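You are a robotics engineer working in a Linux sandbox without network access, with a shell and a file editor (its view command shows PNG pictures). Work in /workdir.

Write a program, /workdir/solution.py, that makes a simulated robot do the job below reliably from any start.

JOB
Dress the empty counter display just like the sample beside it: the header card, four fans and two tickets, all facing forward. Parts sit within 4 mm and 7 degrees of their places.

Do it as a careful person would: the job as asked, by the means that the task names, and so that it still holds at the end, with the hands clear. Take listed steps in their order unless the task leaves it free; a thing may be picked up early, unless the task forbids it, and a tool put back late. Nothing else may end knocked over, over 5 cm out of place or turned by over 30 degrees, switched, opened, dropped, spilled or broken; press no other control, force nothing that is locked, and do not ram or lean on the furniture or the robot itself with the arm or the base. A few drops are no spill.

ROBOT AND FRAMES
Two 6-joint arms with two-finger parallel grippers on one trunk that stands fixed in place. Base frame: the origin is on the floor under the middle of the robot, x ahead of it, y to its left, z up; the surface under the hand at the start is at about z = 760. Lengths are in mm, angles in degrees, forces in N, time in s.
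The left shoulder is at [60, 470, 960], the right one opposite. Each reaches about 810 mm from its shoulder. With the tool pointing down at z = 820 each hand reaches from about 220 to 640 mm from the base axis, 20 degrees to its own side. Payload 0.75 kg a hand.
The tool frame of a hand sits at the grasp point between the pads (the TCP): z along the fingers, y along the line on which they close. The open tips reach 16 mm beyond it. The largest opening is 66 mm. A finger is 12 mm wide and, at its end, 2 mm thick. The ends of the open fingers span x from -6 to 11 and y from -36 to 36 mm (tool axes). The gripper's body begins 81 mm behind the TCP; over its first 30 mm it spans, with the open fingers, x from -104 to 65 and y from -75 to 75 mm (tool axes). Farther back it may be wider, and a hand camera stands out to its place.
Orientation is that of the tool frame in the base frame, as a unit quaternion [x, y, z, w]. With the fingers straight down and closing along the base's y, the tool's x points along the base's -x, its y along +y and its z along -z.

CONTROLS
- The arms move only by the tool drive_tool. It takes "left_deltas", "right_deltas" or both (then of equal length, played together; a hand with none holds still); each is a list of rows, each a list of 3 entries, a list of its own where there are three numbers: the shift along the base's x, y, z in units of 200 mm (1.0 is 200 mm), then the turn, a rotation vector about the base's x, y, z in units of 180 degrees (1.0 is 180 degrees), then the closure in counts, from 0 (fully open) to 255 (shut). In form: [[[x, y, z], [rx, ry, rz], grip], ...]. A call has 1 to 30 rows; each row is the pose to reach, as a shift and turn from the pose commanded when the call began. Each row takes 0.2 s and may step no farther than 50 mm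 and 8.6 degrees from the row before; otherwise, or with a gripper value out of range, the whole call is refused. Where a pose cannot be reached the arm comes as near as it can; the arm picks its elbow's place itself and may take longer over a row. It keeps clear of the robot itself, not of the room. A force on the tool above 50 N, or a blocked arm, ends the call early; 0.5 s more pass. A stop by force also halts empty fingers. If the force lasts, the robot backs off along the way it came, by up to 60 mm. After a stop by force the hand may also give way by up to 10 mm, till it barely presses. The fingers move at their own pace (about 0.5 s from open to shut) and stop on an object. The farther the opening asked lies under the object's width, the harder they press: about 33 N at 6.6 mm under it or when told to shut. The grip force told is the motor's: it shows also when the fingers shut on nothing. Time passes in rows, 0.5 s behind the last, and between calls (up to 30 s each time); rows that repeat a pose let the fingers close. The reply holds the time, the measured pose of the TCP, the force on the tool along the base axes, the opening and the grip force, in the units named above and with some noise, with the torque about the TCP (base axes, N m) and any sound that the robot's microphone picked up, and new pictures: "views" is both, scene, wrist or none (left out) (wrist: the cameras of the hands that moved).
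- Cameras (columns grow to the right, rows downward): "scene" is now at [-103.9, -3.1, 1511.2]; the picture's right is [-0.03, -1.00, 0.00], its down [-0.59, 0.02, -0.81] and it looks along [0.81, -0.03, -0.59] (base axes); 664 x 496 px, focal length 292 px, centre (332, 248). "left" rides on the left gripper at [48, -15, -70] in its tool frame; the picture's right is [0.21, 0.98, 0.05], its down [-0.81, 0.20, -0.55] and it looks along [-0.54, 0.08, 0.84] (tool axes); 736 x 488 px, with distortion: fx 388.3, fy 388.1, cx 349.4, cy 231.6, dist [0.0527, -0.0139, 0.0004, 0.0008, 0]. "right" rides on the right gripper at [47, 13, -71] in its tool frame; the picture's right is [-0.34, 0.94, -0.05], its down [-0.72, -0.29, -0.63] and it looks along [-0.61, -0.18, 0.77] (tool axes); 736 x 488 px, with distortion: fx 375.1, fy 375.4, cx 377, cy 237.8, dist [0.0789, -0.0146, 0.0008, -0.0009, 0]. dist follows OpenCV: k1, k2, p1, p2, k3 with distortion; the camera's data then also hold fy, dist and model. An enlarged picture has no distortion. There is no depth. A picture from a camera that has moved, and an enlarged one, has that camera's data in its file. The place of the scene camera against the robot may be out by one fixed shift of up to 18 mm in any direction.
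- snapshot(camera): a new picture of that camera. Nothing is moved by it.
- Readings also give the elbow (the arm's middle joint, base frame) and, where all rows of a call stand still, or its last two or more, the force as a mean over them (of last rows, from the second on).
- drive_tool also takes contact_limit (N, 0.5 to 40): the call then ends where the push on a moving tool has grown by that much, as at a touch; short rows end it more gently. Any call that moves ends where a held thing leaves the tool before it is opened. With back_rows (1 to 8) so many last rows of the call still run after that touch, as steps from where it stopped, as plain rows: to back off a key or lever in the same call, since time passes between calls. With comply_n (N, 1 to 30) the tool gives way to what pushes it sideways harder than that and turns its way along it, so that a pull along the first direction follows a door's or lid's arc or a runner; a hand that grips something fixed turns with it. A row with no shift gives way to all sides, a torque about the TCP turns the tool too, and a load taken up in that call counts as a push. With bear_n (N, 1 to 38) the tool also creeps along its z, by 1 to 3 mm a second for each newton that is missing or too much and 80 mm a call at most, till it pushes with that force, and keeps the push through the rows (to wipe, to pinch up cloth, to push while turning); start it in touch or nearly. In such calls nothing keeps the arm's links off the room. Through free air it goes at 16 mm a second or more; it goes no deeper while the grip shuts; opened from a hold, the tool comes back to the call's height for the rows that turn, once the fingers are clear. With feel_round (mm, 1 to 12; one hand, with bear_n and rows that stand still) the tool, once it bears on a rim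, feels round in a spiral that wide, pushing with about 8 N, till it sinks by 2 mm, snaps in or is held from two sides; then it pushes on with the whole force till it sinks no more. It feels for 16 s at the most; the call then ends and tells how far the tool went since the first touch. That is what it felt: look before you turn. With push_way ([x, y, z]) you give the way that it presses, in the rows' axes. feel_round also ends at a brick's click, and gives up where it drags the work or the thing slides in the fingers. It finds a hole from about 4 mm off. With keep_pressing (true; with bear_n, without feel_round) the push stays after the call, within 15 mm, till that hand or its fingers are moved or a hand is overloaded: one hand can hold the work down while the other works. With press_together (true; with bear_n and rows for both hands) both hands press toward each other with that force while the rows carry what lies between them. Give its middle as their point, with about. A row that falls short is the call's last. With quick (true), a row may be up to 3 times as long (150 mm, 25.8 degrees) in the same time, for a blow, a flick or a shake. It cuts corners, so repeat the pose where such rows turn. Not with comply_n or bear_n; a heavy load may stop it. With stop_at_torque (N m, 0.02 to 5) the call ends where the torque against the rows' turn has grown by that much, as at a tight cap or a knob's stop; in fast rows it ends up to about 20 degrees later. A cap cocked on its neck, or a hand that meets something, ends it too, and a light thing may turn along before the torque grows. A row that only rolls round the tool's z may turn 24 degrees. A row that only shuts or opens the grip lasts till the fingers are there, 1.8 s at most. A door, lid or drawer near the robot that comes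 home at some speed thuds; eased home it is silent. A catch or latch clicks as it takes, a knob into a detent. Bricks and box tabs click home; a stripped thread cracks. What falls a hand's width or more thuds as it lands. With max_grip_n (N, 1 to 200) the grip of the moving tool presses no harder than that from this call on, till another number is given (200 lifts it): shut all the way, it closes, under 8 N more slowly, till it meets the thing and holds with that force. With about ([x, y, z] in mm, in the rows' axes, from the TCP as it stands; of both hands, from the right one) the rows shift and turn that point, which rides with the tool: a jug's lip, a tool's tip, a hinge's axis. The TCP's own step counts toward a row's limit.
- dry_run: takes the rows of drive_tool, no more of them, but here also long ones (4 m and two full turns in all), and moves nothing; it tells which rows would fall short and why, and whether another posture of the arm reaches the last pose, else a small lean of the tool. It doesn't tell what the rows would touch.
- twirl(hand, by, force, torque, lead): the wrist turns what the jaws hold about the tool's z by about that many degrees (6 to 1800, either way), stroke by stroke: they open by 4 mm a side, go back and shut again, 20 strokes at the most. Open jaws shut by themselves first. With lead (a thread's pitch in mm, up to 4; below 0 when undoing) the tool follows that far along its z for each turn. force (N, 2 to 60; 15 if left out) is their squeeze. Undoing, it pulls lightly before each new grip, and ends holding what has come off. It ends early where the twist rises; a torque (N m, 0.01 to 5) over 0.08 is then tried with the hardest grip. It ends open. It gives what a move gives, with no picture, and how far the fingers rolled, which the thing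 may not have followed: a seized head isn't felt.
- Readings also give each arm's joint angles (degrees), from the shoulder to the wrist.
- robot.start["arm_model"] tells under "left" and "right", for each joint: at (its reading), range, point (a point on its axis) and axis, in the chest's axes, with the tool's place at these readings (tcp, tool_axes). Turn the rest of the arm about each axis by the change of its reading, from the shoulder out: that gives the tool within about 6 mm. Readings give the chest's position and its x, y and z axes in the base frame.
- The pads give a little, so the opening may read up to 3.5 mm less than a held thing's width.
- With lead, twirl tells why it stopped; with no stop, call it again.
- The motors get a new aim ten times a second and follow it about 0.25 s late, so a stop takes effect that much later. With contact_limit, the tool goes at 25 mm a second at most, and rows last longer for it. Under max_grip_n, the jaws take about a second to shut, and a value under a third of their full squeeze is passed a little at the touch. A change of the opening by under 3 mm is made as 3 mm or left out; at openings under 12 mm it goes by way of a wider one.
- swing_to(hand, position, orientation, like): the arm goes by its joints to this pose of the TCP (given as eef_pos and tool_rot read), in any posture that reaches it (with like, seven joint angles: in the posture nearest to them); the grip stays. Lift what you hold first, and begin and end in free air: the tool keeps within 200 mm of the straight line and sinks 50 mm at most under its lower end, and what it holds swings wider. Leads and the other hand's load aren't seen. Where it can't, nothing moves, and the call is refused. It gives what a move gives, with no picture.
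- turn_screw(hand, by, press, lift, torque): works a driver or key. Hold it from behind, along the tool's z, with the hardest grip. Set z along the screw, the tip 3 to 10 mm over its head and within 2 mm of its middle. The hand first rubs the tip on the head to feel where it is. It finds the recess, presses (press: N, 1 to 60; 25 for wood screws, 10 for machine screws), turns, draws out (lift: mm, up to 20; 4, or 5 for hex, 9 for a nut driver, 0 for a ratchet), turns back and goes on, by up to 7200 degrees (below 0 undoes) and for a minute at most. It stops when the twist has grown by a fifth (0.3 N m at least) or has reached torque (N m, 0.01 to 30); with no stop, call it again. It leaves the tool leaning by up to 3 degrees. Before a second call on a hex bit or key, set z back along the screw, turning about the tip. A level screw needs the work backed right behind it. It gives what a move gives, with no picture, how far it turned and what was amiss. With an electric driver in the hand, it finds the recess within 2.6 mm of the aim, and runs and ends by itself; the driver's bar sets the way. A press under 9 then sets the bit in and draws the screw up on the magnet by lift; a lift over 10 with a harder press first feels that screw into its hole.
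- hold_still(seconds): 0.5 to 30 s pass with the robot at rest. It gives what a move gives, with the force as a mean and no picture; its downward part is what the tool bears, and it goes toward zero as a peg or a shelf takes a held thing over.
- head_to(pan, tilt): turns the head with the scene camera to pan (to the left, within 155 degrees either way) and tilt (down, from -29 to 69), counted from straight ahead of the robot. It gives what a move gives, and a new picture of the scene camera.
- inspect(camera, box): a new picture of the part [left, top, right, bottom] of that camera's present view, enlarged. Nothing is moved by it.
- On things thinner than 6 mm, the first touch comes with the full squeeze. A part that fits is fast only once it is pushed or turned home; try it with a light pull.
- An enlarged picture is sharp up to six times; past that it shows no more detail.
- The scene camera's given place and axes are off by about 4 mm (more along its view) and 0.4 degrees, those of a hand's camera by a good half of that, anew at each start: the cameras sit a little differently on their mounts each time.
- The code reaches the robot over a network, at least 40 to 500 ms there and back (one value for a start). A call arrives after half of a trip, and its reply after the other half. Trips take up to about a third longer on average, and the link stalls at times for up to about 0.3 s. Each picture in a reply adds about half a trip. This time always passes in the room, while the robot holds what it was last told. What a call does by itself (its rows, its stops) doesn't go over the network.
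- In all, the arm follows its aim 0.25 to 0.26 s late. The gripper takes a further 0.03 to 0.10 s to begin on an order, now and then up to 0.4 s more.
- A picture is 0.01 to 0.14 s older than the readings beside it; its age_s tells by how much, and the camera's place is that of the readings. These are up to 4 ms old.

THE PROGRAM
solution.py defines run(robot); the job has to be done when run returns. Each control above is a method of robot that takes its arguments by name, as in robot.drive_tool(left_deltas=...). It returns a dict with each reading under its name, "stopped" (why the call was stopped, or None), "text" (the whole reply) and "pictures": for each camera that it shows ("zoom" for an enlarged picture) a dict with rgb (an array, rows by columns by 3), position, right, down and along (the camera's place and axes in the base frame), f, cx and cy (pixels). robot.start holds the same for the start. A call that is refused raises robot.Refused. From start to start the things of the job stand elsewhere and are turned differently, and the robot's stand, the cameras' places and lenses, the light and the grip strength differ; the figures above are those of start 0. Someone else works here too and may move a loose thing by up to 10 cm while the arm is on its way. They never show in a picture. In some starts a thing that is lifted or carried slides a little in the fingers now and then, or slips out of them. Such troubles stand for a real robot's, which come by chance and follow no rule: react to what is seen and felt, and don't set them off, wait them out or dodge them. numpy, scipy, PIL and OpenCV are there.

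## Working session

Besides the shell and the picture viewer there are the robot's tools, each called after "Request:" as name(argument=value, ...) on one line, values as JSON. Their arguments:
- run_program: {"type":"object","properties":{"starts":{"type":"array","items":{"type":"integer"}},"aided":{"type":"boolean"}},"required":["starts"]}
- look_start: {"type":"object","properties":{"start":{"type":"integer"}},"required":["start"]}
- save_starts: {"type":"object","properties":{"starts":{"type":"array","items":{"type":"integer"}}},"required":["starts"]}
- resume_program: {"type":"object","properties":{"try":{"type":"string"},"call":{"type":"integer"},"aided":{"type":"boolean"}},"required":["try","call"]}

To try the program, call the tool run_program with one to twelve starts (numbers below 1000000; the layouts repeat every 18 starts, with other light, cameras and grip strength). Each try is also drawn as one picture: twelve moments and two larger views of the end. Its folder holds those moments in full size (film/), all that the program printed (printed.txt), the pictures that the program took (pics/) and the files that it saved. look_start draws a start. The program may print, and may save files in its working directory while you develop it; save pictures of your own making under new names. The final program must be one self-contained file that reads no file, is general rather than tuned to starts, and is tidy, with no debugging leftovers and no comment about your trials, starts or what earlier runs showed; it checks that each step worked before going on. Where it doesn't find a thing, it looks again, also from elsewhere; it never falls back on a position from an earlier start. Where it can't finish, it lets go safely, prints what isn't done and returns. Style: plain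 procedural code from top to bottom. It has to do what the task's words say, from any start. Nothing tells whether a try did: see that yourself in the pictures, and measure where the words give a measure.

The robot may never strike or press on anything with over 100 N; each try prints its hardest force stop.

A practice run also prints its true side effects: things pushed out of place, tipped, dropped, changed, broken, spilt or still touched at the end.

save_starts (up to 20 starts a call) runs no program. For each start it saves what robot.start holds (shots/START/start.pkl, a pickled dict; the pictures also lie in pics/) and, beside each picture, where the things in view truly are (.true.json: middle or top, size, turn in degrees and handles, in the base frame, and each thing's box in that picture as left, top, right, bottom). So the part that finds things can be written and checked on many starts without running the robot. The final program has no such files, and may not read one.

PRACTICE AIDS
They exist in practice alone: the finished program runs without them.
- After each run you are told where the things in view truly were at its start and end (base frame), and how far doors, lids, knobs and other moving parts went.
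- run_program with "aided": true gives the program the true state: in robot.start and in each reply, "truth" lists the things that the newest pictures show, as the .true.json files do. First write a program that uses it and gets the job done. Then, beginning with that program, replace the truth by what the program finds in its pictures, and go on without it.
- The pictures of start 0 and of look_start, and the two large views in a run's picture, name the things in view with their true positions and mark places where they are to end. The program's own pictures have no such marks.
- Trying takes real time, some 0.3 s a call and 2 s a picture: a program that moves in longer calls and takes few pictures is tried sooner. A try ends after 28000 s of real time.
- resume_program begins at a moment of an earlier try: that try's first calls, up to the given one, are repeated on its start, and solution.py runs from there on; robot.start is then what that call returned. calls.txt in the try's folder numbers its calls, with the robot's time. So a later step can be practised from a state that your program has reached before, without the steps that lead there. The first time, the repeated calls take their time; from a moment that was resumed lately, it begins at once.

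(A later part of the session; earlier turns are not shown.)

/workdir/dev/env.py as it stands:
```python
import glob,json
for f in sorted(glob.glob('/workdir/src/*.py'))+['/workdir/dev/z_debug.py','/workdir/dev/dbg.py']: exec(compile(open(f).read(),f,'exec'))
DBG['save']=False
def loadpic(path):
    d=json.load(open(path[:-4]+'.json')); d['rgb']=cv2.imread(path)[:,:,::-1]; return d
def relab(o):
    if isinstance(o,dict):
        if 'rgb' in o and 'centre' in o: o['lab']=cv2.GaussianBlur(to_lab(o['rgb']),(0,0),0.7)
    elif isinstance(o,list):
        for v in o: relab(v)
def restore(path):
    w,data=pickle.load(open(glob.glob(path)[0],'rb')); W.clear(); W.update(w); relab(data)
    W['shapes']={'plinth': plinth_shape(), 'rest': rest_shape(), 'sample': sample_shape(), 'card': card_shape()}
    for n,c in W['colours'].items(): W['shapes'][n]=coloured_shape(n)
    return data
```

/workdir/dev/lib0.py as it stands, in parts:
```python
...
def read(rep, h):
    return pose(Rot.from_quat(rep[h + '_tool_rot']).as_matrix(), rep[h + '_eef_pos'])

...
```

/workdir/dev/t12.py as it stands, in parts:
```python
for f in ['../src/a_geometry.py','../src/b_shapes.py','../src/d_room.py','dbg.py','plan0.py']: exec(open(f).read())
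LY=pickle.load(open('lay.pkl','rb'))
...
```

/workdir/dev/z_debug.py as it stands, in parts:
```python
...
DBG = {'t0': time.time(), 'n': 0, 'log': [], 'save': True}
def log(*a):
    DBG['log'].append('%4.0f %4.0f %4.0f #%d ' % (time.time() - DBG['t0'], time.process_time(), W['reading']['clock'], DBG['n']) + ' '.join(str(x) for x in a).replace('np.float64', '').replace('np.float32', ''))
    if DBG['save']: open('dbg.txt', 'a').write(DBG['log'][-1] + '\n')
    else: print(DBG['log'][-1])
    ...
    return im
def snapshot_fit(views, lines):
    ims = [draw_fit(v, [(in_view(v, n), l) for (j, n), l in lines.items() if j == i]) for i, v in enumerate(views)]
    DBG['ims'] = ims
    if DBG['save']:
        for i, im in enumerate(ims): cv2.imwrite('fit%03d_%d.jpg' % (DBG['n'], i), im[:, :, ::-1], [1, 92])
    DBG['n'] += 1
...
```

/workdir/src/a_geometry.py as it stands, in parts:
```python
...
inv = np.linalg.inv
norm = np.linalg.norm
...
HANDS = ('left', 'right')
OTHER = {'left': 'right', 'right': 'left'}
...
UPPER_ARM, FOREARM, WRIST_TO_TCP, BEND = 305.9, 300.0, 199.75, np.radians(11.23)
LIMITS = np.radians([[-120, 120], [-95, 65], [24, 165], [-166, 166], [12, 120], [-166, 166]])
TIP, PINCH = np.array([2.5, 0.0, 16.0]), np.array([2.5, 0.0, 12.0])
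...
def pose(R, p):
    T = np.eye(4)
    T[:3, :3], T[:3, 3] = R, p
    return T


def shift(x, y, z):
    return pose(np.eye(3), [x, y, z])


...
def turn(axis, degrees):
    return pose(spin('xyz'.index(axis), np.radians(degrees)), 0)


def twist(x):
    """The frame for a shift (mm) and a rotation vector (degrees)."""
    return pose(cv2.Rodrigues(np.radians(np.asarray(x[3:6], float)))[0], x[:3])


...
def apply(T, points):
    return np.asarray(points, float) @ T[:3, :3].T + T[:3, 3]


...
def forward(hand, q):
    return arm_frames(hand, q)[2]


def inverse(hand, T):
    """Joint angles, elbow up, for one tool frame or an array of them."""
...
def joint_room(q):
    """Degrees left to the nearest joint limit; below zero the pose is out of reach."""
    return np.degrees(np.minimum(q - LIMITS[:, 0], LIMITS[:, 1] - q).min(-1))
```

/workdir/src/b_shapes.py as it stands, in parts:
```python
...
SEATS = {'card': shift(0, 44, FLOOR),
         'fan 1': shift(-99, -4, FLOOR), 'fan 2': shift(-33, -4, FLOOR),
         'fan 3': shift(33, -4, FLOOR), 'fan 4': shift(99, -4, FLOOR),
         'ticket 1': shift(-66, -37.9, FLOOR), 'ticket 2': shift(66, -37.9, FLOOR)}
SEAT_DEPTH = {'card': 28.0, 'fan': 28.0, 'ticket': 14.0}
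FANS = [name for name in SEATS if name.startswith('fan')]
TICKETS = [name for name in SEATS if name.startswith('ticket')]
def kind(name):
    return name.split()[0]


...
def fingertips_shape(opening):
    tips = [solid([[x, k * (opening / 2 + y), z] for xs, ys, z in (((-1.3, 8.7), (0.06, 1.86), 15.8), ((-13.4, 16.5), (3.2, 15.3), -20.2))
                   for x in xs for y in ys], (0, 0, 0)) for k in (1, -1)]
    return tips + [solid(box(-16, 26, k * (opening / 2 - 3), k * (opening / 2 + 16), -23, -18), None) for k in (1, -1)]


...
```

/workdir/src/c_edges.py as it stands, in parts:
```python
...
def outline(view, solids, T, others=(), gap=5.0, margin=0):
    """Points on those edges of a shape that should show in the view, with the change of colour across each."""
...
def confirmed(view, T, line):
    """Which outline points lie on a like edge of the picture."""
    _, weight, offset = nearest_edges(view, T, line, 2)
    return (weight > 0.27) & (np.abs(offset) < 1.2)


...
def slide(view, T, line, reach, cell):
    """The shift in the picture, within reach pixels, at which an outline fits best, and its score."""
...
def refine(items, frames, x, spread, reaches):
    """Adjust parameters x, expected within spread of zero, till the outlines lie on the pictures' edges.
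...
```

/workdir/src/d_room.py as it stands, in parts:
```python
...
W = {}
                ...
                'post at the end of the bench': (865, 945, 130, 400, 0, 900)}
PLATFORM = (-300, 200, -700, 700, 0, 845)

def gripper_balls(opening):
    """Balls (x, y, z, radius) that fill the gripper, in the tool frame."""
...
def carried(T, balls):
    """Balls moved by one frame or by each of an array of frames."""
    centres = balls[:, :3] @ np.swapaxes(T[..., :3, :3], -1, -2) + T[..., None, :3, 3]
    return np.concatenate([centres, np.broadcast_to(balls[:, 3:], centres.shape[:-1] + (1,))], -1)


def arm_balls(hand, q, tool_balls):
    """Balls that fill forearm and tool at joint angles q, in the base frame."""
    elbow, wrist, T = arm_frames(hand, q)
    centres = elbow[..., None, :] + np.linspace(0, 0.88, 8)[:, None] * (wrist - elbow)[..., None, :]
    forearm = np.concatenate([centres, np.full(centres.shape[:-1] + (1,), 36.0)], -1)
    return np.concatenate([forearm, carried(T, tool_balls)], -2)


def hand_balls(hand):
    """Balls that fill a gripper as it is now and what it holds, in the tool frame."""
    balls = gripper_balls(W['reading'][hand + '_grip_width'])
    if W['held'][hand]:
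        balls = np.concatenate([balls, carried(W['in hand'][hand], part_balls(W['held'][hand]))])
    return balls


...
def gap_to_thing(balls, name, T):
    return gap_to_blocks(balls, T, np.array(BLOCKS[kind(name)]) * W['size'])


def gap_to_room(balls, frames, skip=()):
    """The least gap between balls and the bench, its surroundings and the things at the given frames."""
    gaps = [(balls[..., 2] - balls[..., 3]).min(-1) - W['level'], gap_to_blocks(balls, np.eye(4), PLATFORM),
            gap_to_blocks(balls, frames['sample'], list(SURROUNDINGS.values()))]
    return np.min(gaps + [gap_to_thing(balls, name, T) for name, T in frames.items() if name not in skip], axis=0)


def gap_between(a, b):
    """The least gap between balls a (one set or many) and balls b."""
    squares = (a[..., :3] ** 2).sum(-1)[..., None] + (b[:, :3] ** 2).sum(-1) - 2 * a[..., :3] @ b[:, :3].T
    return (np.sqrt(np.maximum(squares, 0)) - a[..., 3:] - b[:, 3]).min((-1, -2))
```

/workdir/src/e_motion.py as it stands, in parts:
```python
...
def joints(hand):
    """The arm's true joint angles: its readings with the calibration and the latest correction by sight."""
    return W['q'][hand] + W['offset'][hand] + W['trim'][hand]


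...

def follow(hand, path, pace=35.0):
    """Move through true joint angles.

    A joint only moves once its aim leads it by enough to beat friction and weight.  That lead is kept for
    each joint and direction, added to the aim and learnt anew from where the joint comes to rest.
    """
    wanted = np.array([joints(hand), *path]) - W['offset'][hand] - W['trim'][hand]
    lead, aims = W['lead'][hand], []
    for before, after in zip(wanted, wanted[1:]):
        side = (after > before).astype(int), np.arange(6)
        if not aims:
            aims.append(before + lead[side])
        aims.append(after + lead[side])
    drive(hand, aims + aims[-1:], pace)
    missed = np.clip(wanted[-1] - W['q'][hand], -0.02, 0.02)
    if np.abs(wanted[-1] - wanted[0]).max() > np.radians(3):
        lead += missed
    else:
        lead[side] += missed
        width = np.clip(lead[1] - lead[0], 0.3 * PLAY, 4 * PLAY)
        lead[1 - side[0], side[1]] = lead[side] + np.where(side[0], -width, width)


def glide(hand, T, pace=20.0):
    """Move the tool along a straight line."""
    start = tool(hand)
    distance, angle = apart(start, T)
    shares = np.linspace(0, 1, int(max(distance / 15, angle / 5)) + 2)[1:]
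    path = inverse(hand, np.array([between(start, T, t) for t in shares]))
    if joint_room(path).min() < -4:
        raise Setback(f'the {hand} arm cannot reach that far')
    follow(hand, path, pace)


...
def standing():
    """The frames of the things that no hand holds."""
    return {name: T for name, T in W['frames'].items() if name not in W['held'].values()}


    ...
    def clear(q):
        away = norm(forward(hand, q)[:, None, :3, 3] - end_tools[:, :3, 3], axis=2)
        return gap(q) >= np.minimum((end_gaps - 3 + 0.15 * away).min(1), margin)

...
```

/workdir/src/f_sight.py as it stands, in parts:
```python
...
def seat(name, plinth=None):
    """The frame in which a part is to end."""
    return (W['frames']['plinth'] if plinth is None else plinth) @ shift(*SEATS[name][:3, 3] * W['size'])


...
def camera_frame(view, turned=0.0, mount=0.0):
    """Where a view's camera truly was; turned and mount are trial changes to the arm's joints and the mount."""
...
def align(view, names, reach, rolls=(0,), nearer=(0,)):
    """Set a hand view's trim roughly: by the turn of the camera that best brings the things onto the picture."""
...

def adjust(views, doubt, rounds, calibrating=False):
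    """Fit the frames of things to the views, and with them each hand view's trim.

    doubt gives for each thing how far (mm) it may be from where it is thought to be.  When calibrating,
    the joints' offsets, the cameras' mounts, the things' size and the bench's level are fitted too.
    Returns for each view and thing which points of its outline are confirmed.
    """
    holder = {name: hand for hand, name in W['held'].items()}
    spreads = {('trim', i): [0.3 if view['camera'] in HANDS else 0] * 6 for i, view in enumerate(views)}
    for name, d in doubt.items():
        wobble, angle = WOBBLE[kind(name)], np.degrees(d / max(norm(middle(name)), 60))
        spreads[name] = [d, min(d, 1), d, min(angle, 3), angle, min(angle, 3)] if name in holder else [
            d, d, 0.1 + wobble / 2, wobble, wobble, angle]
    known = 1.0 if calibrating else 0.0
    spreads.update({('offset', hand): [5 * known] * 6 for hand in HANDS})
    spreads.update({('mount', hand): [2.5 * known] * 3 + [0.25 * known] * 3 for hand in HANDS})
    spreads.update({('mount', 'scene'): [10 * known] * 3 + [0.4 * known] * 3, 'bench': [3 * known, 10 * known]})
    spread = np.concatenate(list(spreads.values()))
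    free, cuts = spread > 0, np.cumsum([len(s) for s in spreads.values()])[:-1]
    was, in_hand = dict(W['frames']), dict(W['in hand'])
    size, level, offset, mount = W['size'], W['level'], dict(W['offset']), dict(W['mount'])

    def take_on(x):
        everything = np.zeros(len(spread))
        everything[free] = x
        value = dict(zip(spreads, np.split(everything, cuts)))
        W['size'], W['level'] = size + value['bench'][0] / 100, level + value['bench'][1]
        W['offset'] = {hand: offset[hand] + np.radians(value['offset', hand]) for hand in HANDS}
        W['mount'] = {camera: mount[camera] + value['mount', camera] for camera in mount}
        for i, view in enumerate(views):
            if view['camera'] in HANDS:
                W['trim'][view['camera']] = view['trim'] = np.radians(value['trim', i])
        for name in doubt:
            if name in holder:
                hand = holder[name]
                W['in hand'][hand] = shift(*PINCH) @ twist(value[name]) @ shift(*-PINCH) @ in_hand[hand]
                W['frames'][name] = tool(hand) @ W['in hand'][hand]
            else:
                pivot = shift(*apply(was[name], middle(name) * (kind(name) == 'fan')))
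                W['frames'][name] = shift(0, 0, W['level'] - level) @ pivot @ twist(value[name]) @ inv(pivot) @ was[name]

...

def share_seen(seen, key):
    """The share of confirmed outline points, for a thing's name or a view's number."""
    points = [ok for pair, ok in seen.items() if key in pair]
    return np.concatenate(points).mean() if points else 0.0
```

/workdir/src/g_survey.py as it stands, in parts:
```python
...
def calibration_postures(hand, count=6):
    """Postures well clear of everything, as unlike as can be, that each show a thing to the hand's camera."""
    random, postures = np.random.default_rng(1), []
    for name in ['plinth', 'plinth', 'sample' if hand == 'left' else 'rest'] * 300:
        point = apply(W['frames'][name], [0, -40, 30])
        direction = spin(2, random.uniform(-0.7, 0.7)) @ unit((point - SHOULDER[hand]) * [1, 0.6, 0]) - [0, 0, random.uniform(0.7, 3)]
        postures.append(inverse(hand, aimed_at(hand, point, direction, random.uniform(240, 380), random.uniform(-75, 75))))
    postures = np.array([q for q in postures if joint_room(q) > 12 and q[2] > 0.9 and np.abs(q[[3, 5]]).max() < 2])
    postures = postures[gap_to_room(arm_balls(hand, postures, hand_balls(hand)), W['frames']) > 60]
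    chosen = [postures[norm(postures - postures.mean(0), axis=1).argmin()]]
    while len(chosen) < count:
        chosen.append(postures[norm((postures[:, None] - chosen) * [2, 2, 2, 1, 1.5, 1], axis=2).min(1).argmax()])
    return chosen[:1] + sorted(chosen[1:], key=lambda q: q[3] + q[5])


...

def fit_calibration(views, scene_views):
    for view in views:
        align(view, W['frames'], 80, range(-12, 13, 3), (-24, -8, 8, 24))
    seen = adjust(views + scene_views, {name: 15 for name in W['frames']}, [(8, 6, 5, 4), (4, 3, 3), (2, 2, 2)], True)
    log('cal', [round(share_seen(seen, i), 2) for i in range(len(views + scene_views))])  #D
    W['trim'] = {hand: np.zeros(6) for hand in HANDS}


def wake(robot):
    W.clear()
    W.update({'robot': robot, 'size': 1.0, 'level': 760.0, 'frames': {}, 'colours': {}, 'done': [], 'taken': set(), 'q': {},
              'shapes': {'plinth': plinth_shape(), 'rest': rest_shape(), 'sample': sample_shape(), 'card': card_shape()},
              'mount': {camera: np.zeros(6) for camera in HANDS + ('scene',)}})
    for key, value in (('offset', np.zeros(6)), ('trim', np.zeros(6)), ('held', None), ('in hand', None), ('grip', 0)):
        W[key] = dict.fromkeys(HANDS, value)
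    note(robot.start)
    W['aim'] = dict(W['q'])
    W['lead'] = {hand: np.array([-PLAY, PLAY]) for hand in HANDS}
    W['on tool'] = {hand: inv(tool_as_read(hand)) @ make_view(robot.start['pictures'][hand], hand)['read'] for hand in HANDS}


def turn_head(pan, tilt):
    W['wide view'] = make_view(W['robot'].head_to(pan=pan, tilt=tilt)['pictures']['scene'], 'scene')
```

```bash
cd /workdir && python3 - <<'E'
s=open('src/d_room.py').read()
s=s.replace("PLATFORM = (-300, 200, -700, 700, 0, 845)","OWN_BODY = [(-300, 195, -700, 700, 0, 840), (-40, 160, 370, 570, 0, 1010), (-40, 160, -570, -370, 0, 1010)]").replace("np.eye(4), PLATFORM","np.eye(4), OWN_BODY")
open('src/d_room.py','w').write(s)
s=open('src/a_geometry.py').read()
s=s.replace("[24, 165]","[24, 162]")
open('src/a_geometry.py','w').write(s)
s=open('src/f_sight.py').read()
s=s.replace("def adjust(views, doubt, rounds, calibrating=False):","def adjust(views, doubt, rounds, slack=0.3, calibrating=False):").replace("[0.3 if view['camera'] in HANDS else 0]","[slack if view['camera'] in HANDS else 0]")
s=s.replace("""    doubt gives for each thing how far (mm) it may be from where it is thought to be.  When calibrating,
    the joints' offsets, the cameras' mounts, the things' size and the bench's level are fitted too.""","""    doubt gives for each thing how far (mm) it may be from where it is thought to be, and slack how far
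    (degrees) a joint may be from its calibrated reading.  When calibrating, the joints' offsets, the cameras'
    mounts, the things' size and the bench's level are fitted too.""")
s=s.replace("""        spreads[name] = [d, min(d, 1), d, min(angle, 3), angle, min(angle, 3)] if name in holder else [
            d, d, 0.1 + wobble / 2, wobble, wobble, angle]
""","""        if name in holder:
            spreads[name] = [d, min(d, 0.7), d, min(angle, 3), angle, min(angle, 3)]
        else:
            spreads[name] = np.array([d, d, 0.1 + wobble / 4, wobble, wobble, angle]) * (d > 0)
""")
s=s.replace("[5 * known] * 6","np.array([1, 0.5, 0.5, 3, 3, 3]) * known").replace("[2.5 * known] * 3 + [0.25 * known] * 3","[0.5 * known] * 3 + [0.1 * known] * 3")
s=s.replace('''def share_seen(seen, key):
    """The share of confirmed outline points, for a thing's name or a view's number."""
    points = [ok for pair, ok in seen.items() if key in pair]''','''def share_seen(seen, *keys):
    """The share of confirmed outline points, for a thing's name, a view's number or both."""
    points = [ok for pair, ok in seen.items() if all(key in pair for key in keys)]''')
s=s.replace("snapshot_fit(views, lines)","snapshot_fit(views, lines, seen)")
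open('src/f_sight.py','w').write(s)
s=open('src/g_survey.py').read()
a=s.index("def fit_calibration"); b=s.index("def wake")
s=s[:a]+'''def fit_mount(hand, views):
    """Find where a hand's camera sits from how the open fingertips show in its pictures."""
    def frames(x):
        return [inv(W['on tool'][hand] @ twist(x))] * len(views)

    line = outline(views[0], fingertips_shape(W['reading'][hand + '_grip_width']), inv(W['on tool'][hand]))
    start = np.zeros(6)
    start[:2] = np.median([slide(view, inv(W['on tool'][hand]), line, 24, 2)[0] for view in views], axis=0) * -95 / views[0]['f']
    W['mount'][hand] = refine([(view, line) for view in views], frames, start, [2, 2, 2.5, 0.01, 0.01, 0.01], (12, 9, 6, 4, 3, 2))[0]
    log('mount', hand, W['mount'][hand], np.mean([confirmed(v, frames(W['mount'][hand])[0], line) for v in views]))  #D


def fit_calibration(views, scene_views):
    for hand in HANDS:
        fit_mount(hand, [view for view in views if view['camera'] == hand])
    good = []
    for view in views:
        align(view, W['frames'], 80, range(-12, 13, 3), (-24, -8, 8, 24))
        if share_seen(adjust([view], dict.fromkeys(W['frames'], 0), [(20, 16, 12, 9, 6, 4, 3)], slack=3)) > 0.3:
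            good.append(view)
    adjust(good + scene_views, dict.fromkeys(W['frames'], 20), [(6, 4, 3), (3, 2, 2)], slack=0.15, calibrating=True)
    W['trim'] = {hand: np.zeros(6) for hand in HANDS}


'''+s[b:]
s=s.replace("count=6","count=5").replace("joint_room(q) > 12 and q[2] > 0.9","joint_room(q) > 12 and 0.9 < q[2] < 2.4")
open('src/g_survey.py','w').write(s)
s=open('dev/z_debug.py').read()
s=s.replace("def snapshot_fit(views, lines):\n","def snapshot_fit(views, lines, seen):\n    log('  fit', ' '.join('%s/%s %.2f(%d)' % (views[i]['camera'][0], n[0] + n[-1], ok.mean(), len(ok)) for (i, n), ok in seen.items()) if len(set(n for _, n in seen)) < 4 else ' '.join('%.2f' % share_seen(seen, i) for i in range(len(views))))\n")
open('dev/z_debug.py','w').write(s)
s=open('src/e_motion.py').read()
s=s.replace("def follow(hand, path, pace=35.0):","def follow(hand, path, pace=35.0, free=True):").replace("""each joint and direction, added to the aim and learnt anew from where the joint comes to rest.""","""each joint and direction, added to the aim and, in free air, learnt anew from where the joint comes to rest.""")
s=s.replace("missed = np.clip(wanted[-1] - W['q'][hand], -0.02, 0.02)","missed = np.clip(wanted[-1] - W['q'][hand], -0.02, 0.02) * free\n    trace(hand, wanted, lead)  #D")
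s=s.replace("def glide(hand, T, pace=20.0):","def glide(hand, T, pace=20.0, free=True):").replace("    follow(hand, path, pace)","    follow(hand, path, pace, free)")
open('src/e_motion.py','w').write(s)
open('dev/z_debug.py','a').write('''def trace(hand, wanted, lead):
    e = forward(hand, W['q'][hand])[:3, 3] - forward(hand, wanted[-1])[:3, 3]
    if DBG['save']: open('trace.txt', 'a').write(f"{W['reading']['clock']:.0f} {hand[0]} step {np.degrees(wanted[-1]-wanted[0])} miss {np.degrees(wanted[-1]-W['q'][hand])} mm {e} w {np.degrees(lead[1]-lead[0])}\\n")
''')
E
cat > src/h_plan.py <<'E'
# ---------------------------------------------------------------- choosing grips

SPARE_OPENING = {'card': 30.0, 'fan': 18.0, 'ticket': 16.0, 'plinth': 9.0}
SKEWS = {'card': (0, 8, -8, 16, -16, 22, -22), 'fan': (0, 12, -12, 24, -24), 'ticket': (0, 7, -7, 14, -14)}
HANDOVER_COST = 2.5
STAND_OFF = 55.0


def grips(name):
    """The ways to hold a thing: tool frames in the thing's frame, the widths gripped and what each costs."""
    if ('grips', kind(name)) in W:
        return W['grips', kind(name)]
    ways = []
    for degrees in range(-90, 91, 15 if name == 'card' else 10):
        sin, cos = np.sin(np.radians(degrees)), np.cos(np.radians(degrees))
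        if kind(name) == 'fan' and abs(degrees) <= 50:
            for k, z in itertools.product((1, -1), (60, 80, 100)):
                ways.append(((4 * k, 0, z), (k * cos, 0, sin), 1, 24, abs(z - 90) / 40))
                ways.append(((0, k, z), (0, k * cos, sin), 0, 39.8, abs(z - 90) / 40))
        elif kind(name) == 'ticket' and abs(degrees) <= 60:
            ways += [((x, 0, 32), (sin, 0, -cos), 1, 2, abs(x) / 30) for x in (-12, 0, 12) if x * degrees <= 0]
        elif name == 'card':
            places = [(x, 213) for x in (-98, -50, 0, 50, 98) if abs(degrees) <= 45 and x * degrees <= 0]
            places += [(-98 * np.sign(degrees), z) for z in (100, 140, 180, 212) if abs(degrees) >= 45]
            ways += [((x, 0, z), (sin, 0, -cos), 1, 4, abs(x) / 100) for x, z in places]
        elif name == 'plinth' and 30 <= degrees <= 80:
            ways += [(SEATS[fan][:3, 3] + [0, 0, 17], (0, cos, -sin), 0, 51.5, abs(SEATS[fan][0, 3]) / 100) for fan in FANS]
    found = []
    for (point, along, axis, width, cost), flip in itertools.product(ways, (1, -1)):
        closing = flip * np.eye(3)[axis]
        G = pose(np.column_stack([np.cross(closing, along), closing, along]), np.array(point) * W['size']) @ shift(*-PINCH)
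        if gap_to_thing(carried(G, gripper_balls(width * W['size'] + 9)), name, np.eye(4)) > (0 if name == 'plinth' else 2.5):
            found.append((G, width * W['size'], cost))
    W['grips', kind(name)] = [np.array(column) for column in zip(*found)]
    return W['grips', kind(name)]


def shortfall(value, enough, least, worst):
    """A cost that is 0 where a value is enough, grows to worst at the least that will do, and is endless below it."""
    return np.where(value < least, np.inf, worst * (np.maximum(enough - value, 0) / (enough - least)) ** 2)


def strain(hand, poses, openings, frames):
    """The cost of going through each row of an array of tool frames, from tight joints and narrow gaps."""
    q = inverse(hand, poses)
    costs = shortfall(joint_room(q).min(1), 20, 2, 3) + shortfall(np.degrees(q[..., 2].min(1)), 85, 42, 4)
    for opening in np.unique(openings):
        rows = np.isfinite(costs) & (openings == opening)
        if rows.any():
            costs[rows] += shortfall(gap_to_room(arm_balls(hand, q[rows], gripper_balls(opening)), frames).min(1), 14, 3, 3)
    return costs


def with_way_out(T, lift):
    """Tool frames together with the frames straight behind and straight above them."""
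    return np.stack([T, T @ shift(0, 0, -STAND_OFF), shift(0, 0, lift) @ T], 1)


def without(frames, name):
    return {key: T for key, T in frames.items() if key != name}


def skewed(G, degrees):
    return G @ shift(*PINCH) @ turn('x', degrees) @ shift(*-PINCH)


def pick_costs(name, hand, frames):
    """For each skew of the tool and each grip, the cost of taking a part where it is."""
    G, widths, _ = grips(name)
    return np.array([(skew / 12) ** 2 + strain(hand, with_way_out(frames[name] @ skewed(G, skew), 45),
                                               widths + SPARE_OPENING[kind(name)], without(frames, name))
                     for skew in SKEWS[kind(name)]])


def put_costs(name, hand, frames, G, widths):
    """For each grip, the cost of seating a part with it; dearer if the hand's camera cannot see the seat."""
    depth = SEAT_DEPTH[kind(name)]
    T = seat(name, frames['plinth']) @ G
    mouth = apply(seat(name, frames['plinth']), [0, -18 if name in FANS else 0, -5])
    x, _, z = (inv(T) @ np.r_[mouth, 1])[:, :3].T
    hidden = np.abs(np.degrees(np.arctan2(50 - x, z + 72)) - 33) > 30
    return strain(hand, with_way_out(T, depth + 20), widths + 10, without(frames, name)) + 1.5 * hidden


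def pair_costs(name, G, width):
    """The cost of each grip as the one that takes a part over from a hand that holds it with G."""
    others, widths, _ = grips(name)
    giver, gaps = carried(G, gripper_balls(width + 6)).astype(np.float32), np.zeros(len(others))
    for w in np.unique(widths):
        gaps[widths == w] = gap_between(carried(others[widths == w], gripper_balls(w + 6)).astype(np.float32), giver)
    return HANDOVER_COST + shortfall(gaps, 16, 4, 3) + np.maximum(others[:, :3, 2] @ G[:3, 2], 0)


def costs_to_go(name, frames, handovers):
    """For each hand and grip, the least cost of getting a part so held into its seat."""
    G, widths, costs = grips(name)
    if ('pairs', kind(name)) not in W:
        W['pairs', kind(name)] = np.array([pair_costs(name, *grip) for grip in zip(G, widths)])
    best = {hand: costs + put_costs(name, hand, frames, G, widths) for hand in HANDS}
    for _ in range(handovers):
        best = {hand: np.minimum(best[hand], costs + (W['pairs', kind(name)] + best[OTHER[hand]]).min(1)) for hand in HANDS}
    return best


def best_pick(name, frames):
    """The cheapest way to begin on a part, as (cost, hand, grip number, skew)."""
    to_go, options = costs_to_go(name, frames, 2), []
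    for hand in HANDS:
        costs = pick_costs(name, hand, frames) + to_go[hand]
        k, i = np.unravel_index(costs.argmin(), costs.shape)
        options.append((costs[k, i], hand, i, SKEWS[kind(name)][k]))
    return min(options)


def meeting(name, giver, G):
    """A frame of the held part in free air at which the other hand can take it with grip G, or None."""
    taker, held = OTHER[giver], inv(W['in hand'][giver])
    frames = np.tile(np.eye(4), (4000, 1, 1))
    frames[:, :3, :3] = Rotation.random(len(frames), 0).as_matrix()
    frames[:, :3, 3] = np.random.default_rng(0).uniform([240, -70, 1000], [380, 70, 1120], (len(frames), 3))
    frames = frames @ shift(*-(held[:3, 3] + G[:3, 3]) / 2)
    to_camera = (inv(frames) @ camera_frame(W['wide view'])[:, 3])[:, :3]
    to_camera /= norm(to_camera, axis=1)[:, None]
    costs = 3 * to_camera[:, 2] ** 2 if name in FANS else 4 * (1 + to_camera[:, 1]) ** 2
    costs += 0.0 if kind(name) == 'ticket' else 0.7 * (1 - frames[:, 2, 2])
    q = {hand: inverse(hand, np.stack([frames @ grip, frames @ grip @ shift(0, 0, -STAND_OFF - 15)], 1))
         for hand, grip in ((giver, held), (taker, G))}
    for hand in HANDS:
        costs += shortfall(joint_room(q[hand]).min(1), 30, 8, 3) + shortfall(np.degrees(q[hand][:, 0, 2]), 85, 50, 3)
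    costs += 0.25 * norm(q[giver][:, 0] - joints(giver), axis=1)
    for i in np.argsort(costs)[:60]:
        if np.isfinite(costs[i]) and all(gap_to_room(arm_balls(hand, q[hand][i], hand_balls(hand)), standing()).min() > 40
                                         for hand in HANDS):
            return frames[i]
    return None


E
cat > dev/t20.py <<'E'
exec(open('env.py').read())
LY=pickle.load(open('lay.pkl','rb'))
def desc(name,i):
    G=grips(name)[0][i]; p=apply(G,PINCH)/W['size']; z=G[:3,2]
    if name in FANS: return ('A' if abs(G[1,1])>.5 else 'B')+'%d/%d%s'%(round(p[2]),round(np.degrees(np.arcsin(z[2]))),'^' if G[2,0]>0 else 'v')
    return '%d,%d/%d%s'%(round(p[0]),round(p[2]),round(np.degrees(np.arctan2(z[0],-z[2]))),'^' if G[2,0]>0 else 'v')
if __name__=='__main__':
  for s in map(int,sys.argv[1:]):
    W.clear(); W.update(LY[s]); fr=dict(W['frames']); o=''; t0=time.time()
    for name in TICKETS+['card']+FANS:
        c,h,i,k=best_pick(name,fr); o+=' | %.1f'%c
        if np.isfinite(c):
            o+=(' s%d'%k if k else '')+' '+h[0]+desc(name,i)
            for n in (2,1):
                if costs_to_go(name,fr,n)[h][i]==costs_to_go(name,fr,0)[h][i]: break
                h=OTHER[h]; i=(W['pairs',kind(name)][i]+costs_to_go(name,fr,n-1)[h]).argmin(); o+=' '+h[0]+desc(name,i)
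        fr[name]=seat(name)
    print(s,o,[len(grips(n)[0]) for n in ('fan 1','card','ticket 1')],round(time.time()-t0))
E
cd dev; export OMP_NUM_THREADS=1 OPENBLAS_NUM_THREADS=1; python3 t20.py 1 2 3 5 11 13
```

```text
1  | 5.5 r12,32/-60v l-12,32/50^ | 4.4 s-7 l0,32/50v | 4.4 s8 r98,212/-90v l0,213/30^ | 5.2 rA60/-10v lB100/-20v | inf | 10.2 lA60/-20v rA100/-10v lB60/-10v | 12.1 lA80/30v rB100/-20v lB60/-10v [200, 100, 54] 2
2  | 2.4 s7 r0,32/-50v | 2.2 s-7 r0,32/-10^ | 1.0 r98,100/-60^ | 4.7 rA80/30^ lB100/-20v | inf | 7.8 lA60/20^ rA100/0v | 7.4 rA80/-20^ lB60/30v rA80/-20^ [202, 100, 54] 2
3  | 2.2 s7 r0,32/-50v | 1.5 s-7 r0,32/-20^ | 1.8 s-8 r98,100/-60^ | 5.0 rA60/0^ lB100/-20v | 6.8 rA60/40v lB100/-10^ | 6.1 lA80/30v rB100/-10^ | 6.2 rA80/-40v lB60/10v rA80/-30^ [192, 100, 54] 2
5  | 7.6 s7 r12,32/-50v l-12,32/30^ | 7.5 s-14 l0,32/50v | 10.2 s22 r98,180/-75v l-98,212/45^ | 6.9 lA100/30^ rA60/50v lB80/-30^ | 10.1 lA80/40v rB100/-20v lB60/-10v | 8.7 rA100/-10v lB60/-10v | inf [202, 100, 54] 2
11  | 5.6 s7 r12,32/-50v | 3.9 s14 r0,32/-50v | 1.3 r98,212/-90^ | 4.9 rA80/30^ lB100/-20v | inf | 8.1 lA60/-10v rA100/0v | 5.2 lA60/40^ rA100/-10v [202, 100, 54] 2
13  | 8.6 r12,32/-60v l-12,32/30v | 3.8 s-7 r12,32/-20^ | 4.5 s-16 r98,212/-90^ | 6.3 lA100/10v rA60/20v lB80/-30^ | 12.2 lA80/20v rB100/-20v lB60/-10v | inf | 5.7 lA60/50v rA80/-30^ [202, 100, 54] 2
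```

```bash
cd /workdir && ls && wc -l src/*.py dev/*.py && cat build.py && cat src/a_geometry.py src/b_shapes.py
```

```text
build.py
dev
pics
runs
shots
solution.py
src
start0
tab.py
   125 src/a_geometry.py
   128 src/b_shapes.py
   231 src/c_edges.py
    93 src/d_room.py
   174 src/e_motion.py
   152 src/f_sight.py
   181 src/g_survey.py
   137 src/h_plan.py
    15 dev/dbg.py
    27 dev/e1.py
    34 dev/e2.py
    49 dev/e3.py
    28 dev/e4.py
    27 dev/e5.py
    11 dev/e6.py
     6 dev/e7.py
    28 dev/e8.py
    15 dev/env.py
   110 dev/lib0.py
    13 dev/mont.py
    32 dev/plan0.py
    74 dev/shape.py
    13 dev/t0.py
    11 dev/t1.py
    15 dev/t10.py
    20 dev/t11.py
    21 dev/t12.py
    14 dev/t13.py
    18 dev/t14.py
    17 dev/t15.py
    10 dev/t16.py
    21 dev/t17.py
    49 dev/t18.py
    11 dev/t19.py
    39 dev/t2.py
    18 dev/t20.py
    31 dev/t3.py
     4 dev/t4.py
    19 dev/t5.py
    35 dev/t6.py
    14 dev/t7.py
    26 dev/t8.py
    32 dev/t9.py
   178 dev/vis0.py
    35 dev/z_debug.py
  2341 total
import sys,glob,re
# build.py [final | extra files...]
final=sys.argv[1:]==['final']
s=''.join(open(f).read() for f in sorted(glob.glob('/workdir/src/*.py')))
if final: s=''.join(l for l in s.splitlines(True) if not l.rstrip().endswith('#D')).rstrip()+'\n'
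else: s+=''.join(open(f).read() for f in ['/workdir/dev/z_debug.py']+sys.argv[1:])
open('/workdir/solution.py','w').write(s); compile(s,'solution.py','exec'); print(len(s.splitlines()),'lines')
"""Dress the empty counter display like the sample: header card, four fans and two tickets.

The things are found by fitting simple solid models to the edges in the pictures.  The arms are first
calibrated on what stands on the bench.  Each part is then taken by its faces, passed from hand to hand
where reach or grip call for it, lined up over its seat by sight, lowered, let go and checked.
Lengths are in mm.  A thing's own axes are x to the right, y to the back and z up, seen from its front.
"""
import itertools

import cv2
import numpy as np
from scipy.sparse.csgraph import dijkstra
from scipy.spatial import ConvexHull
from scipy.spatial.transform import Rotation

inv = np.linalg.inv
norm = np.linalg.norm


class Setback(Exception):
    """A step did not work out."""


# ---------------------------------------------------------------- frames and arm kinematics

HANDS = ('left', 'right')
OTHER = {'left': 'right', 'right': 'left'}
SIDE = {'left': 1.0, 'right': -1.0}
SHOULDER = {'left': np.array([60.0, 470.0, 960.0]), 'right': np.array([60.0, -470.0, 960.0])}
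UPPER_ARM, FOREARM, WRIST_TO_TCP, BEND = 305.9, 300.0, 199.75, np.radians(11.23)
LIMITS = np.radians([[-120, 120], [-95, 65], [24, 162], [-166, 166], [12, 120], [-166, 166]])
TIP, PINCH = np.array([2.5, 0.0, 16.0]), np.array([2.5, 0.0, 12.0])


def unit(v):
    return np.asarray(v, float) / norm(v)


def pose(R, p):
    T = np.eye(4)
    T[:3, :3], T[:3, 3] = R, p
    return T


def shift(x, y, z):
    return pose(np.eye(3), [x, y, z])


def spin(axis, angle):
    """Rotation matrices about a coordinate axis (0, 1 or 2), for angles in radians."""
    angle = np.asarray(angle, float)
    R = np.zeros(angle.shape + (3, 3))
    i, j = (axis + 1) % 3, (axis + 2) % 3
    R[..., axis, axis] = 1
    R[..., i, i] = R[..., j, j] = np.cos(angle)
    R[..., j, i] = np.sin(angle)
    R[..., i, j] = -R[..., j, i]
    return R


def turn(axis, degrees):
    return pose(spin('xyz'.index(axis), np.radians(degrees)), 0)


def twist(x):
    """The frame for a shift (mm) and a rotation vector (degrees)."""
    return pose(cv2.Rodrigues(np.radians(np.asarray(x[3:6], float)))[0], x[:3])


def untwist(T):
    return np.r_[T[:3, 3], np.degrees(Rotation.from_matrix(T[:3, :3]).as_rotvec())]


def scaled(s):
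    return np.diag([s, s, s, 1.0])


def apply(T, points):
    return np.asarray(points, float) @ T[:3, :3].T + T[:3, 3]


def between(A, B, t):
    return A @ twist(t * untwist(inv(A) @ B))


def apart(A, B):
    """Distance (mm) and angle (degrees) between two frames."""
    d = untwist(inv(A) @ B)
    return norm(d[:3]), norm(d[3:])


def arm_frames(hand, q):
    """Elbow, wrist and tool frame for joint angles q, or for a whole array of them."""
    q = np.asarray(q, float)
    R = spin(2, q[..., 0])
    elbow = SHOULDER[hand] + (R @ spin(1, q[..., 1] + BEND))[..., 2] * UPPER_ARM
    R = R @ spin(1, q[..., 1] + q[..., 2])
    wrist = elbow + R[..., 2] * FOREARM
    R = R @ spin(2, q[..., 3]) @ spin(1, q[..., 4]) @ spin(2, q[..., 5])
    T = np.zeros(q.shape[:-1] + (4, 4))
    T[..., :3, :3], T[..., :3, 3], T[..., 3, 3] = R, wrist + R[..., 2] * WRIST_TO_TCP, 1
    return elbow, wrist, T


def forward(hand, q):
    return arm_frames(hand, q)[2]


def inverse(hand, T):
    """Joint angles, elbow up, for one tool frame or an array of them."""
    w = T[..., :3, 3] - WRIST_TO_TCP * T[..., :3, 2] - SHOULDER[hand]
    fold = np.arccos(np.clip(((w ** 2).sum(-1) - UPPER_ARM ** 2 - FOREARM ** 2) / (2 * UPPER_ARM * FOREARM), -1, 1))
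    waist = np.arctan2(w[..., 1], w[..., 0])
    lean = (np.arctan2(np.hypot(w[..., 0], w[..., 1]), w[..., 2])
            - np.arctan2(FOREARM * np.sin(fold), UPPER_ARM + FOREARM * np.cos(fold)))
    M = np.swapaxes(spin(2, waist) @ spin(1, lean + fold), -1, -2) @ T[..., :3, :3]
    return np.stack([waist, lean - BEND, fold + BEND, np.arctan2(M[..., 1, 2], M[..., 0, 2]),
                     np.arccos(np.clip(M[..., 2, 2], -1, 1)), np.arctan2(M[..., 2, 1], -M[..., 2, 0])], -1)


def joint_room(q):
    """Degrees left to the nearest joint limit; below zero the pose is out of reach."""
    return np.degrees(np.minimum(q - LIMITS[:, 0], LIMITS[:, 1] - q).min(-1))


# ---------------------------------------------------------------- shapes of the things, at their nominal size

BENCH_COLOUR = (50, 70, 55)
FLOOR = 12.0
SEATS = {'card': shift(0, 44, FLOOR),
         'fan 1': shift(-99, -4, FLOOR), 'fan 2': shift(-33, -4, FLOOR),
         'fan 3': shift(33, -4, FLOOR), 'fan 4': shift(99, -4, FLOOR),
         'ticket 1': shift(-66, -37.9, FLOOR), 'ticket 2': shift(66, -37.9, FLOOR)}
SEAT_DEPTH = {'card': 28.0, 'fan': 28.0, 'ticket': 14.0}
FANS = [name for name in SEATS if name.startswith('fan')]
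TICKETS = [name for name in SEATS if name.startswith('ticket')]


def kind(name):
    return name.split()[0]


def box(x0, x1, y0, y1, z0, z1):
    return np.array(list(itertools.product((x0, x1), (y0, y1), (z0, z1))), float)


def rounded(width, depth, radius, z):
    """The corners of a level rectangle with rounded corners."""
    return np.array([[sx * (width / 2 - radius) + radius * np.cos(a), sy * (depth / 2 - radius) + radius * np.sin(a), z]
                     for k, (sx, sy) in enumerate([(1, 1), (-1, 1), (-1, -1), (1, -1)])
                     for a in np.linspace(k, k + 1, 3) * np.pi / 2])


def drum(profile, z, sides=32):
    """The corners of a round body along y, from its (radius, y) profile."""
    return np.array([[r * np.cos(a), y, z + r * np.sin(a)] for r, y in profile
                     for a in np.arange(sides) * 2 * np.pi / sides])


def solid(points, colour, lit=None):
    """A convex solid with the colour of its upright and of its upturned faces.  Without a colour it only hides."""
    points = np.array(points, float)
    hull = ConvexHull(points)
    planes = hull.equations
    edges = [np.delete(hull.simplices[i], k) for i in range(len(planes)) for k, j in enumerate(hull.neighbors[i])
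             if j > i and planes[i, :3] @ planes[j, :3] < 0.999]
    colour = np.full(3, np.nan) if colour is None else np.array(colour, float)
    return {'points': points, 'edges': np.array(edges), 'colour': colour,
            'lit': np.minimum(1.4 * colour, 255) if lit is None else np.array(lit, float),
            'planes': planes[np.unique(np.round(planes, 3) + 0.0, axis=0, return_index=True)[1]]}


def moved(solids, T):
    return [solid(apply(T, s['points']), s['colour'], s['lit']) for s in solids]


def plinth_shape():
    wall, rim = (165, 163, 155), (250, 250, 250)
    solids = [solid(box(-140, 140, -43.3, 55.2, 0, FLOOR), wall, (190, 188, 182)),
              solid(box(-140, 140, -55, -43.3, 0, 23.7), wall, rim),
              solid(box(-139.5, 139.5, -55.3, -55, 0.3, 23.4), (140, 50, 30))]
    for seat, outer, inner, thick, mouth, gap in (('card', 125.5, 121.2, 6.4, 3.25, 2.4),
                                                  ('ticket 1', 26.2, 23.4, 4.4, 2.3, 1.4),
                                                  ('ticket 2', 26.2, 23.4, 4.4, 2.3, 1.4)):
        top = SEAT_DEPTH[kind(seat)]
        for k in (1, -1):
            lead_in = [[x, k * y, z] for x in (-inner, inner)
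                       for y, z in ((mouth, 0), (mouth, top), (gap, top - 1.6), (gap, 0))]
            solids += moved([solid(box(-inner, inner, k * mouth, k * thick, 0, top), wall, rim),
                             solid(box(k * inner, k * outer, -thick, thick, 0, top), wall, rim),
                             solid(lead_in, (90, 88, 85), rim)], SEATS[seat])
    for seat in FANS:
        for profile, colour in (([(0, 0), (0, 28), (3.1, 28), (3.1, 0)], wall),
                                ([(3.1, 0), (3.1, 28), (5.1, 26), (5.1, 0)], (115, 113, 108))):
            rings = apply(SEATS[seat], [rounded(51.5 - 2 * d, 35.5 - 2 * d, 7.4 - d, z) for d, z in profile])
            solids += [solid(np.concatenate([rings[:, i], rings[:, i - 1]]), colour, rim) for i in range(12)]
        solids.append(solid(apply(SEATS[seat], box(-21, 21, -13, 13, 0, 0.2)), (115, 113, 108), (115, 113, 108)))
    return solids


def rest_shape():
    return [solid(box(*size), (110, 70, 35), (175, 120, 75)) for size in (
        (-110, 110, -55, 55, 0, 9.6), (-100, 100, 27.5, 37.5, 9.6, 33.8), (-100, 100, 42.5, 52.5, 9.6, 33.8),
        (-90, 90, -45, -39.7, 9.6, 21.8), (-90, 90, -36.9, -31.6, 9.6, 21.8))]


def card_shape():
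    return [solid(box(-120, 120, -1.9, 2, 0, 235), (200, 190, 170)),
            solid(box(-120, 120, -2, -1.9, 183.3, 235), (215, 85, 35))]


def ticket_shape(colour):
    return [solid(box(-22.5, 22.5, -1, 1, 0, 42), colour)]


def fan_shape(colour):
    grey = (115, 115, 125)
    handle = [rounded(39.7 - 2 * d, 24 - 2 * d, 4.3, z) for d, z in ((1.7, 0), (0, 2), (0, 111.2), (2.2, 117.8))]
    return [solid(np.concatenate(handle), colour),
            solid(drum([(28, -20.9), (28, 27), (25.5, 29.5)], 145), colour),
            solid(drum([(28, -20.9), (28, -28.2), (26.7, -29.5)], 145), grey),
            solid(drum([(22, -29.6), (22, -28.5)], 145, 24), (35, 30, 30)),
            solid(box(-19.95, 19.95, -7, 7, 9.8, 94.8), grey),
            solid(drum([(6, -12.3), (6, 0)], 74.6, 10), grey)]


def sample_shape():
    solids = plinth_shape() + moved(card_shape(), SEATS['card'])
    solids.append(solid(box(-75, 75, 44, 48, 240, 295), None))
    for seat in FANS:
        solids += moved(fan_shape((150, 145, 135))[1:4] + fan_shape(None)[:1], SEATS[seat])
    for seat in TICKETS:
        solids += moved(ticket_shape(None), SEATS[seat])
    return solids


def fingertips_shape(opening):
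    tips = [solid([[x, k * (opening / 2 + y), z] for xs, ys, z in (((-1.3, 8.7), (0.06, 1.86), 15.8), ((-13.4, 16.5), (3.2, 15.3), -20.2))
                   for x in xs for y in ys], (0, 0, 0)) for k in (1, -1)]
    return tips + [solid(box(-16, 26, k * (opening / 2 - 3), k * (opening / 2 + 16), -23, -18), None) for k in (1, -1)]


def gripper_shape(opening):
    half = opening / 2
    parts = [box(-27, 37, -77, 77, -114, -82), box(-106, -30, -24, 24, -137, -79), box(38, 62, -24, 24, -84, -60),
             box(-35, 35, -38, 38, -230, -110)]
    for k in (1, -1):
        parts += [box(-15, 37, k * (half + 1), k * (half + 24), -82, -48),
                  [[x, k * (half + y), z] for xs, ys, z in (((-4, 9.5), (-0.3, 3), 16.5), ((-25, 34), (2, 36), -81))
                   for x in xs for y in ys]]
    return [solid(points, None) for points in parts]
```

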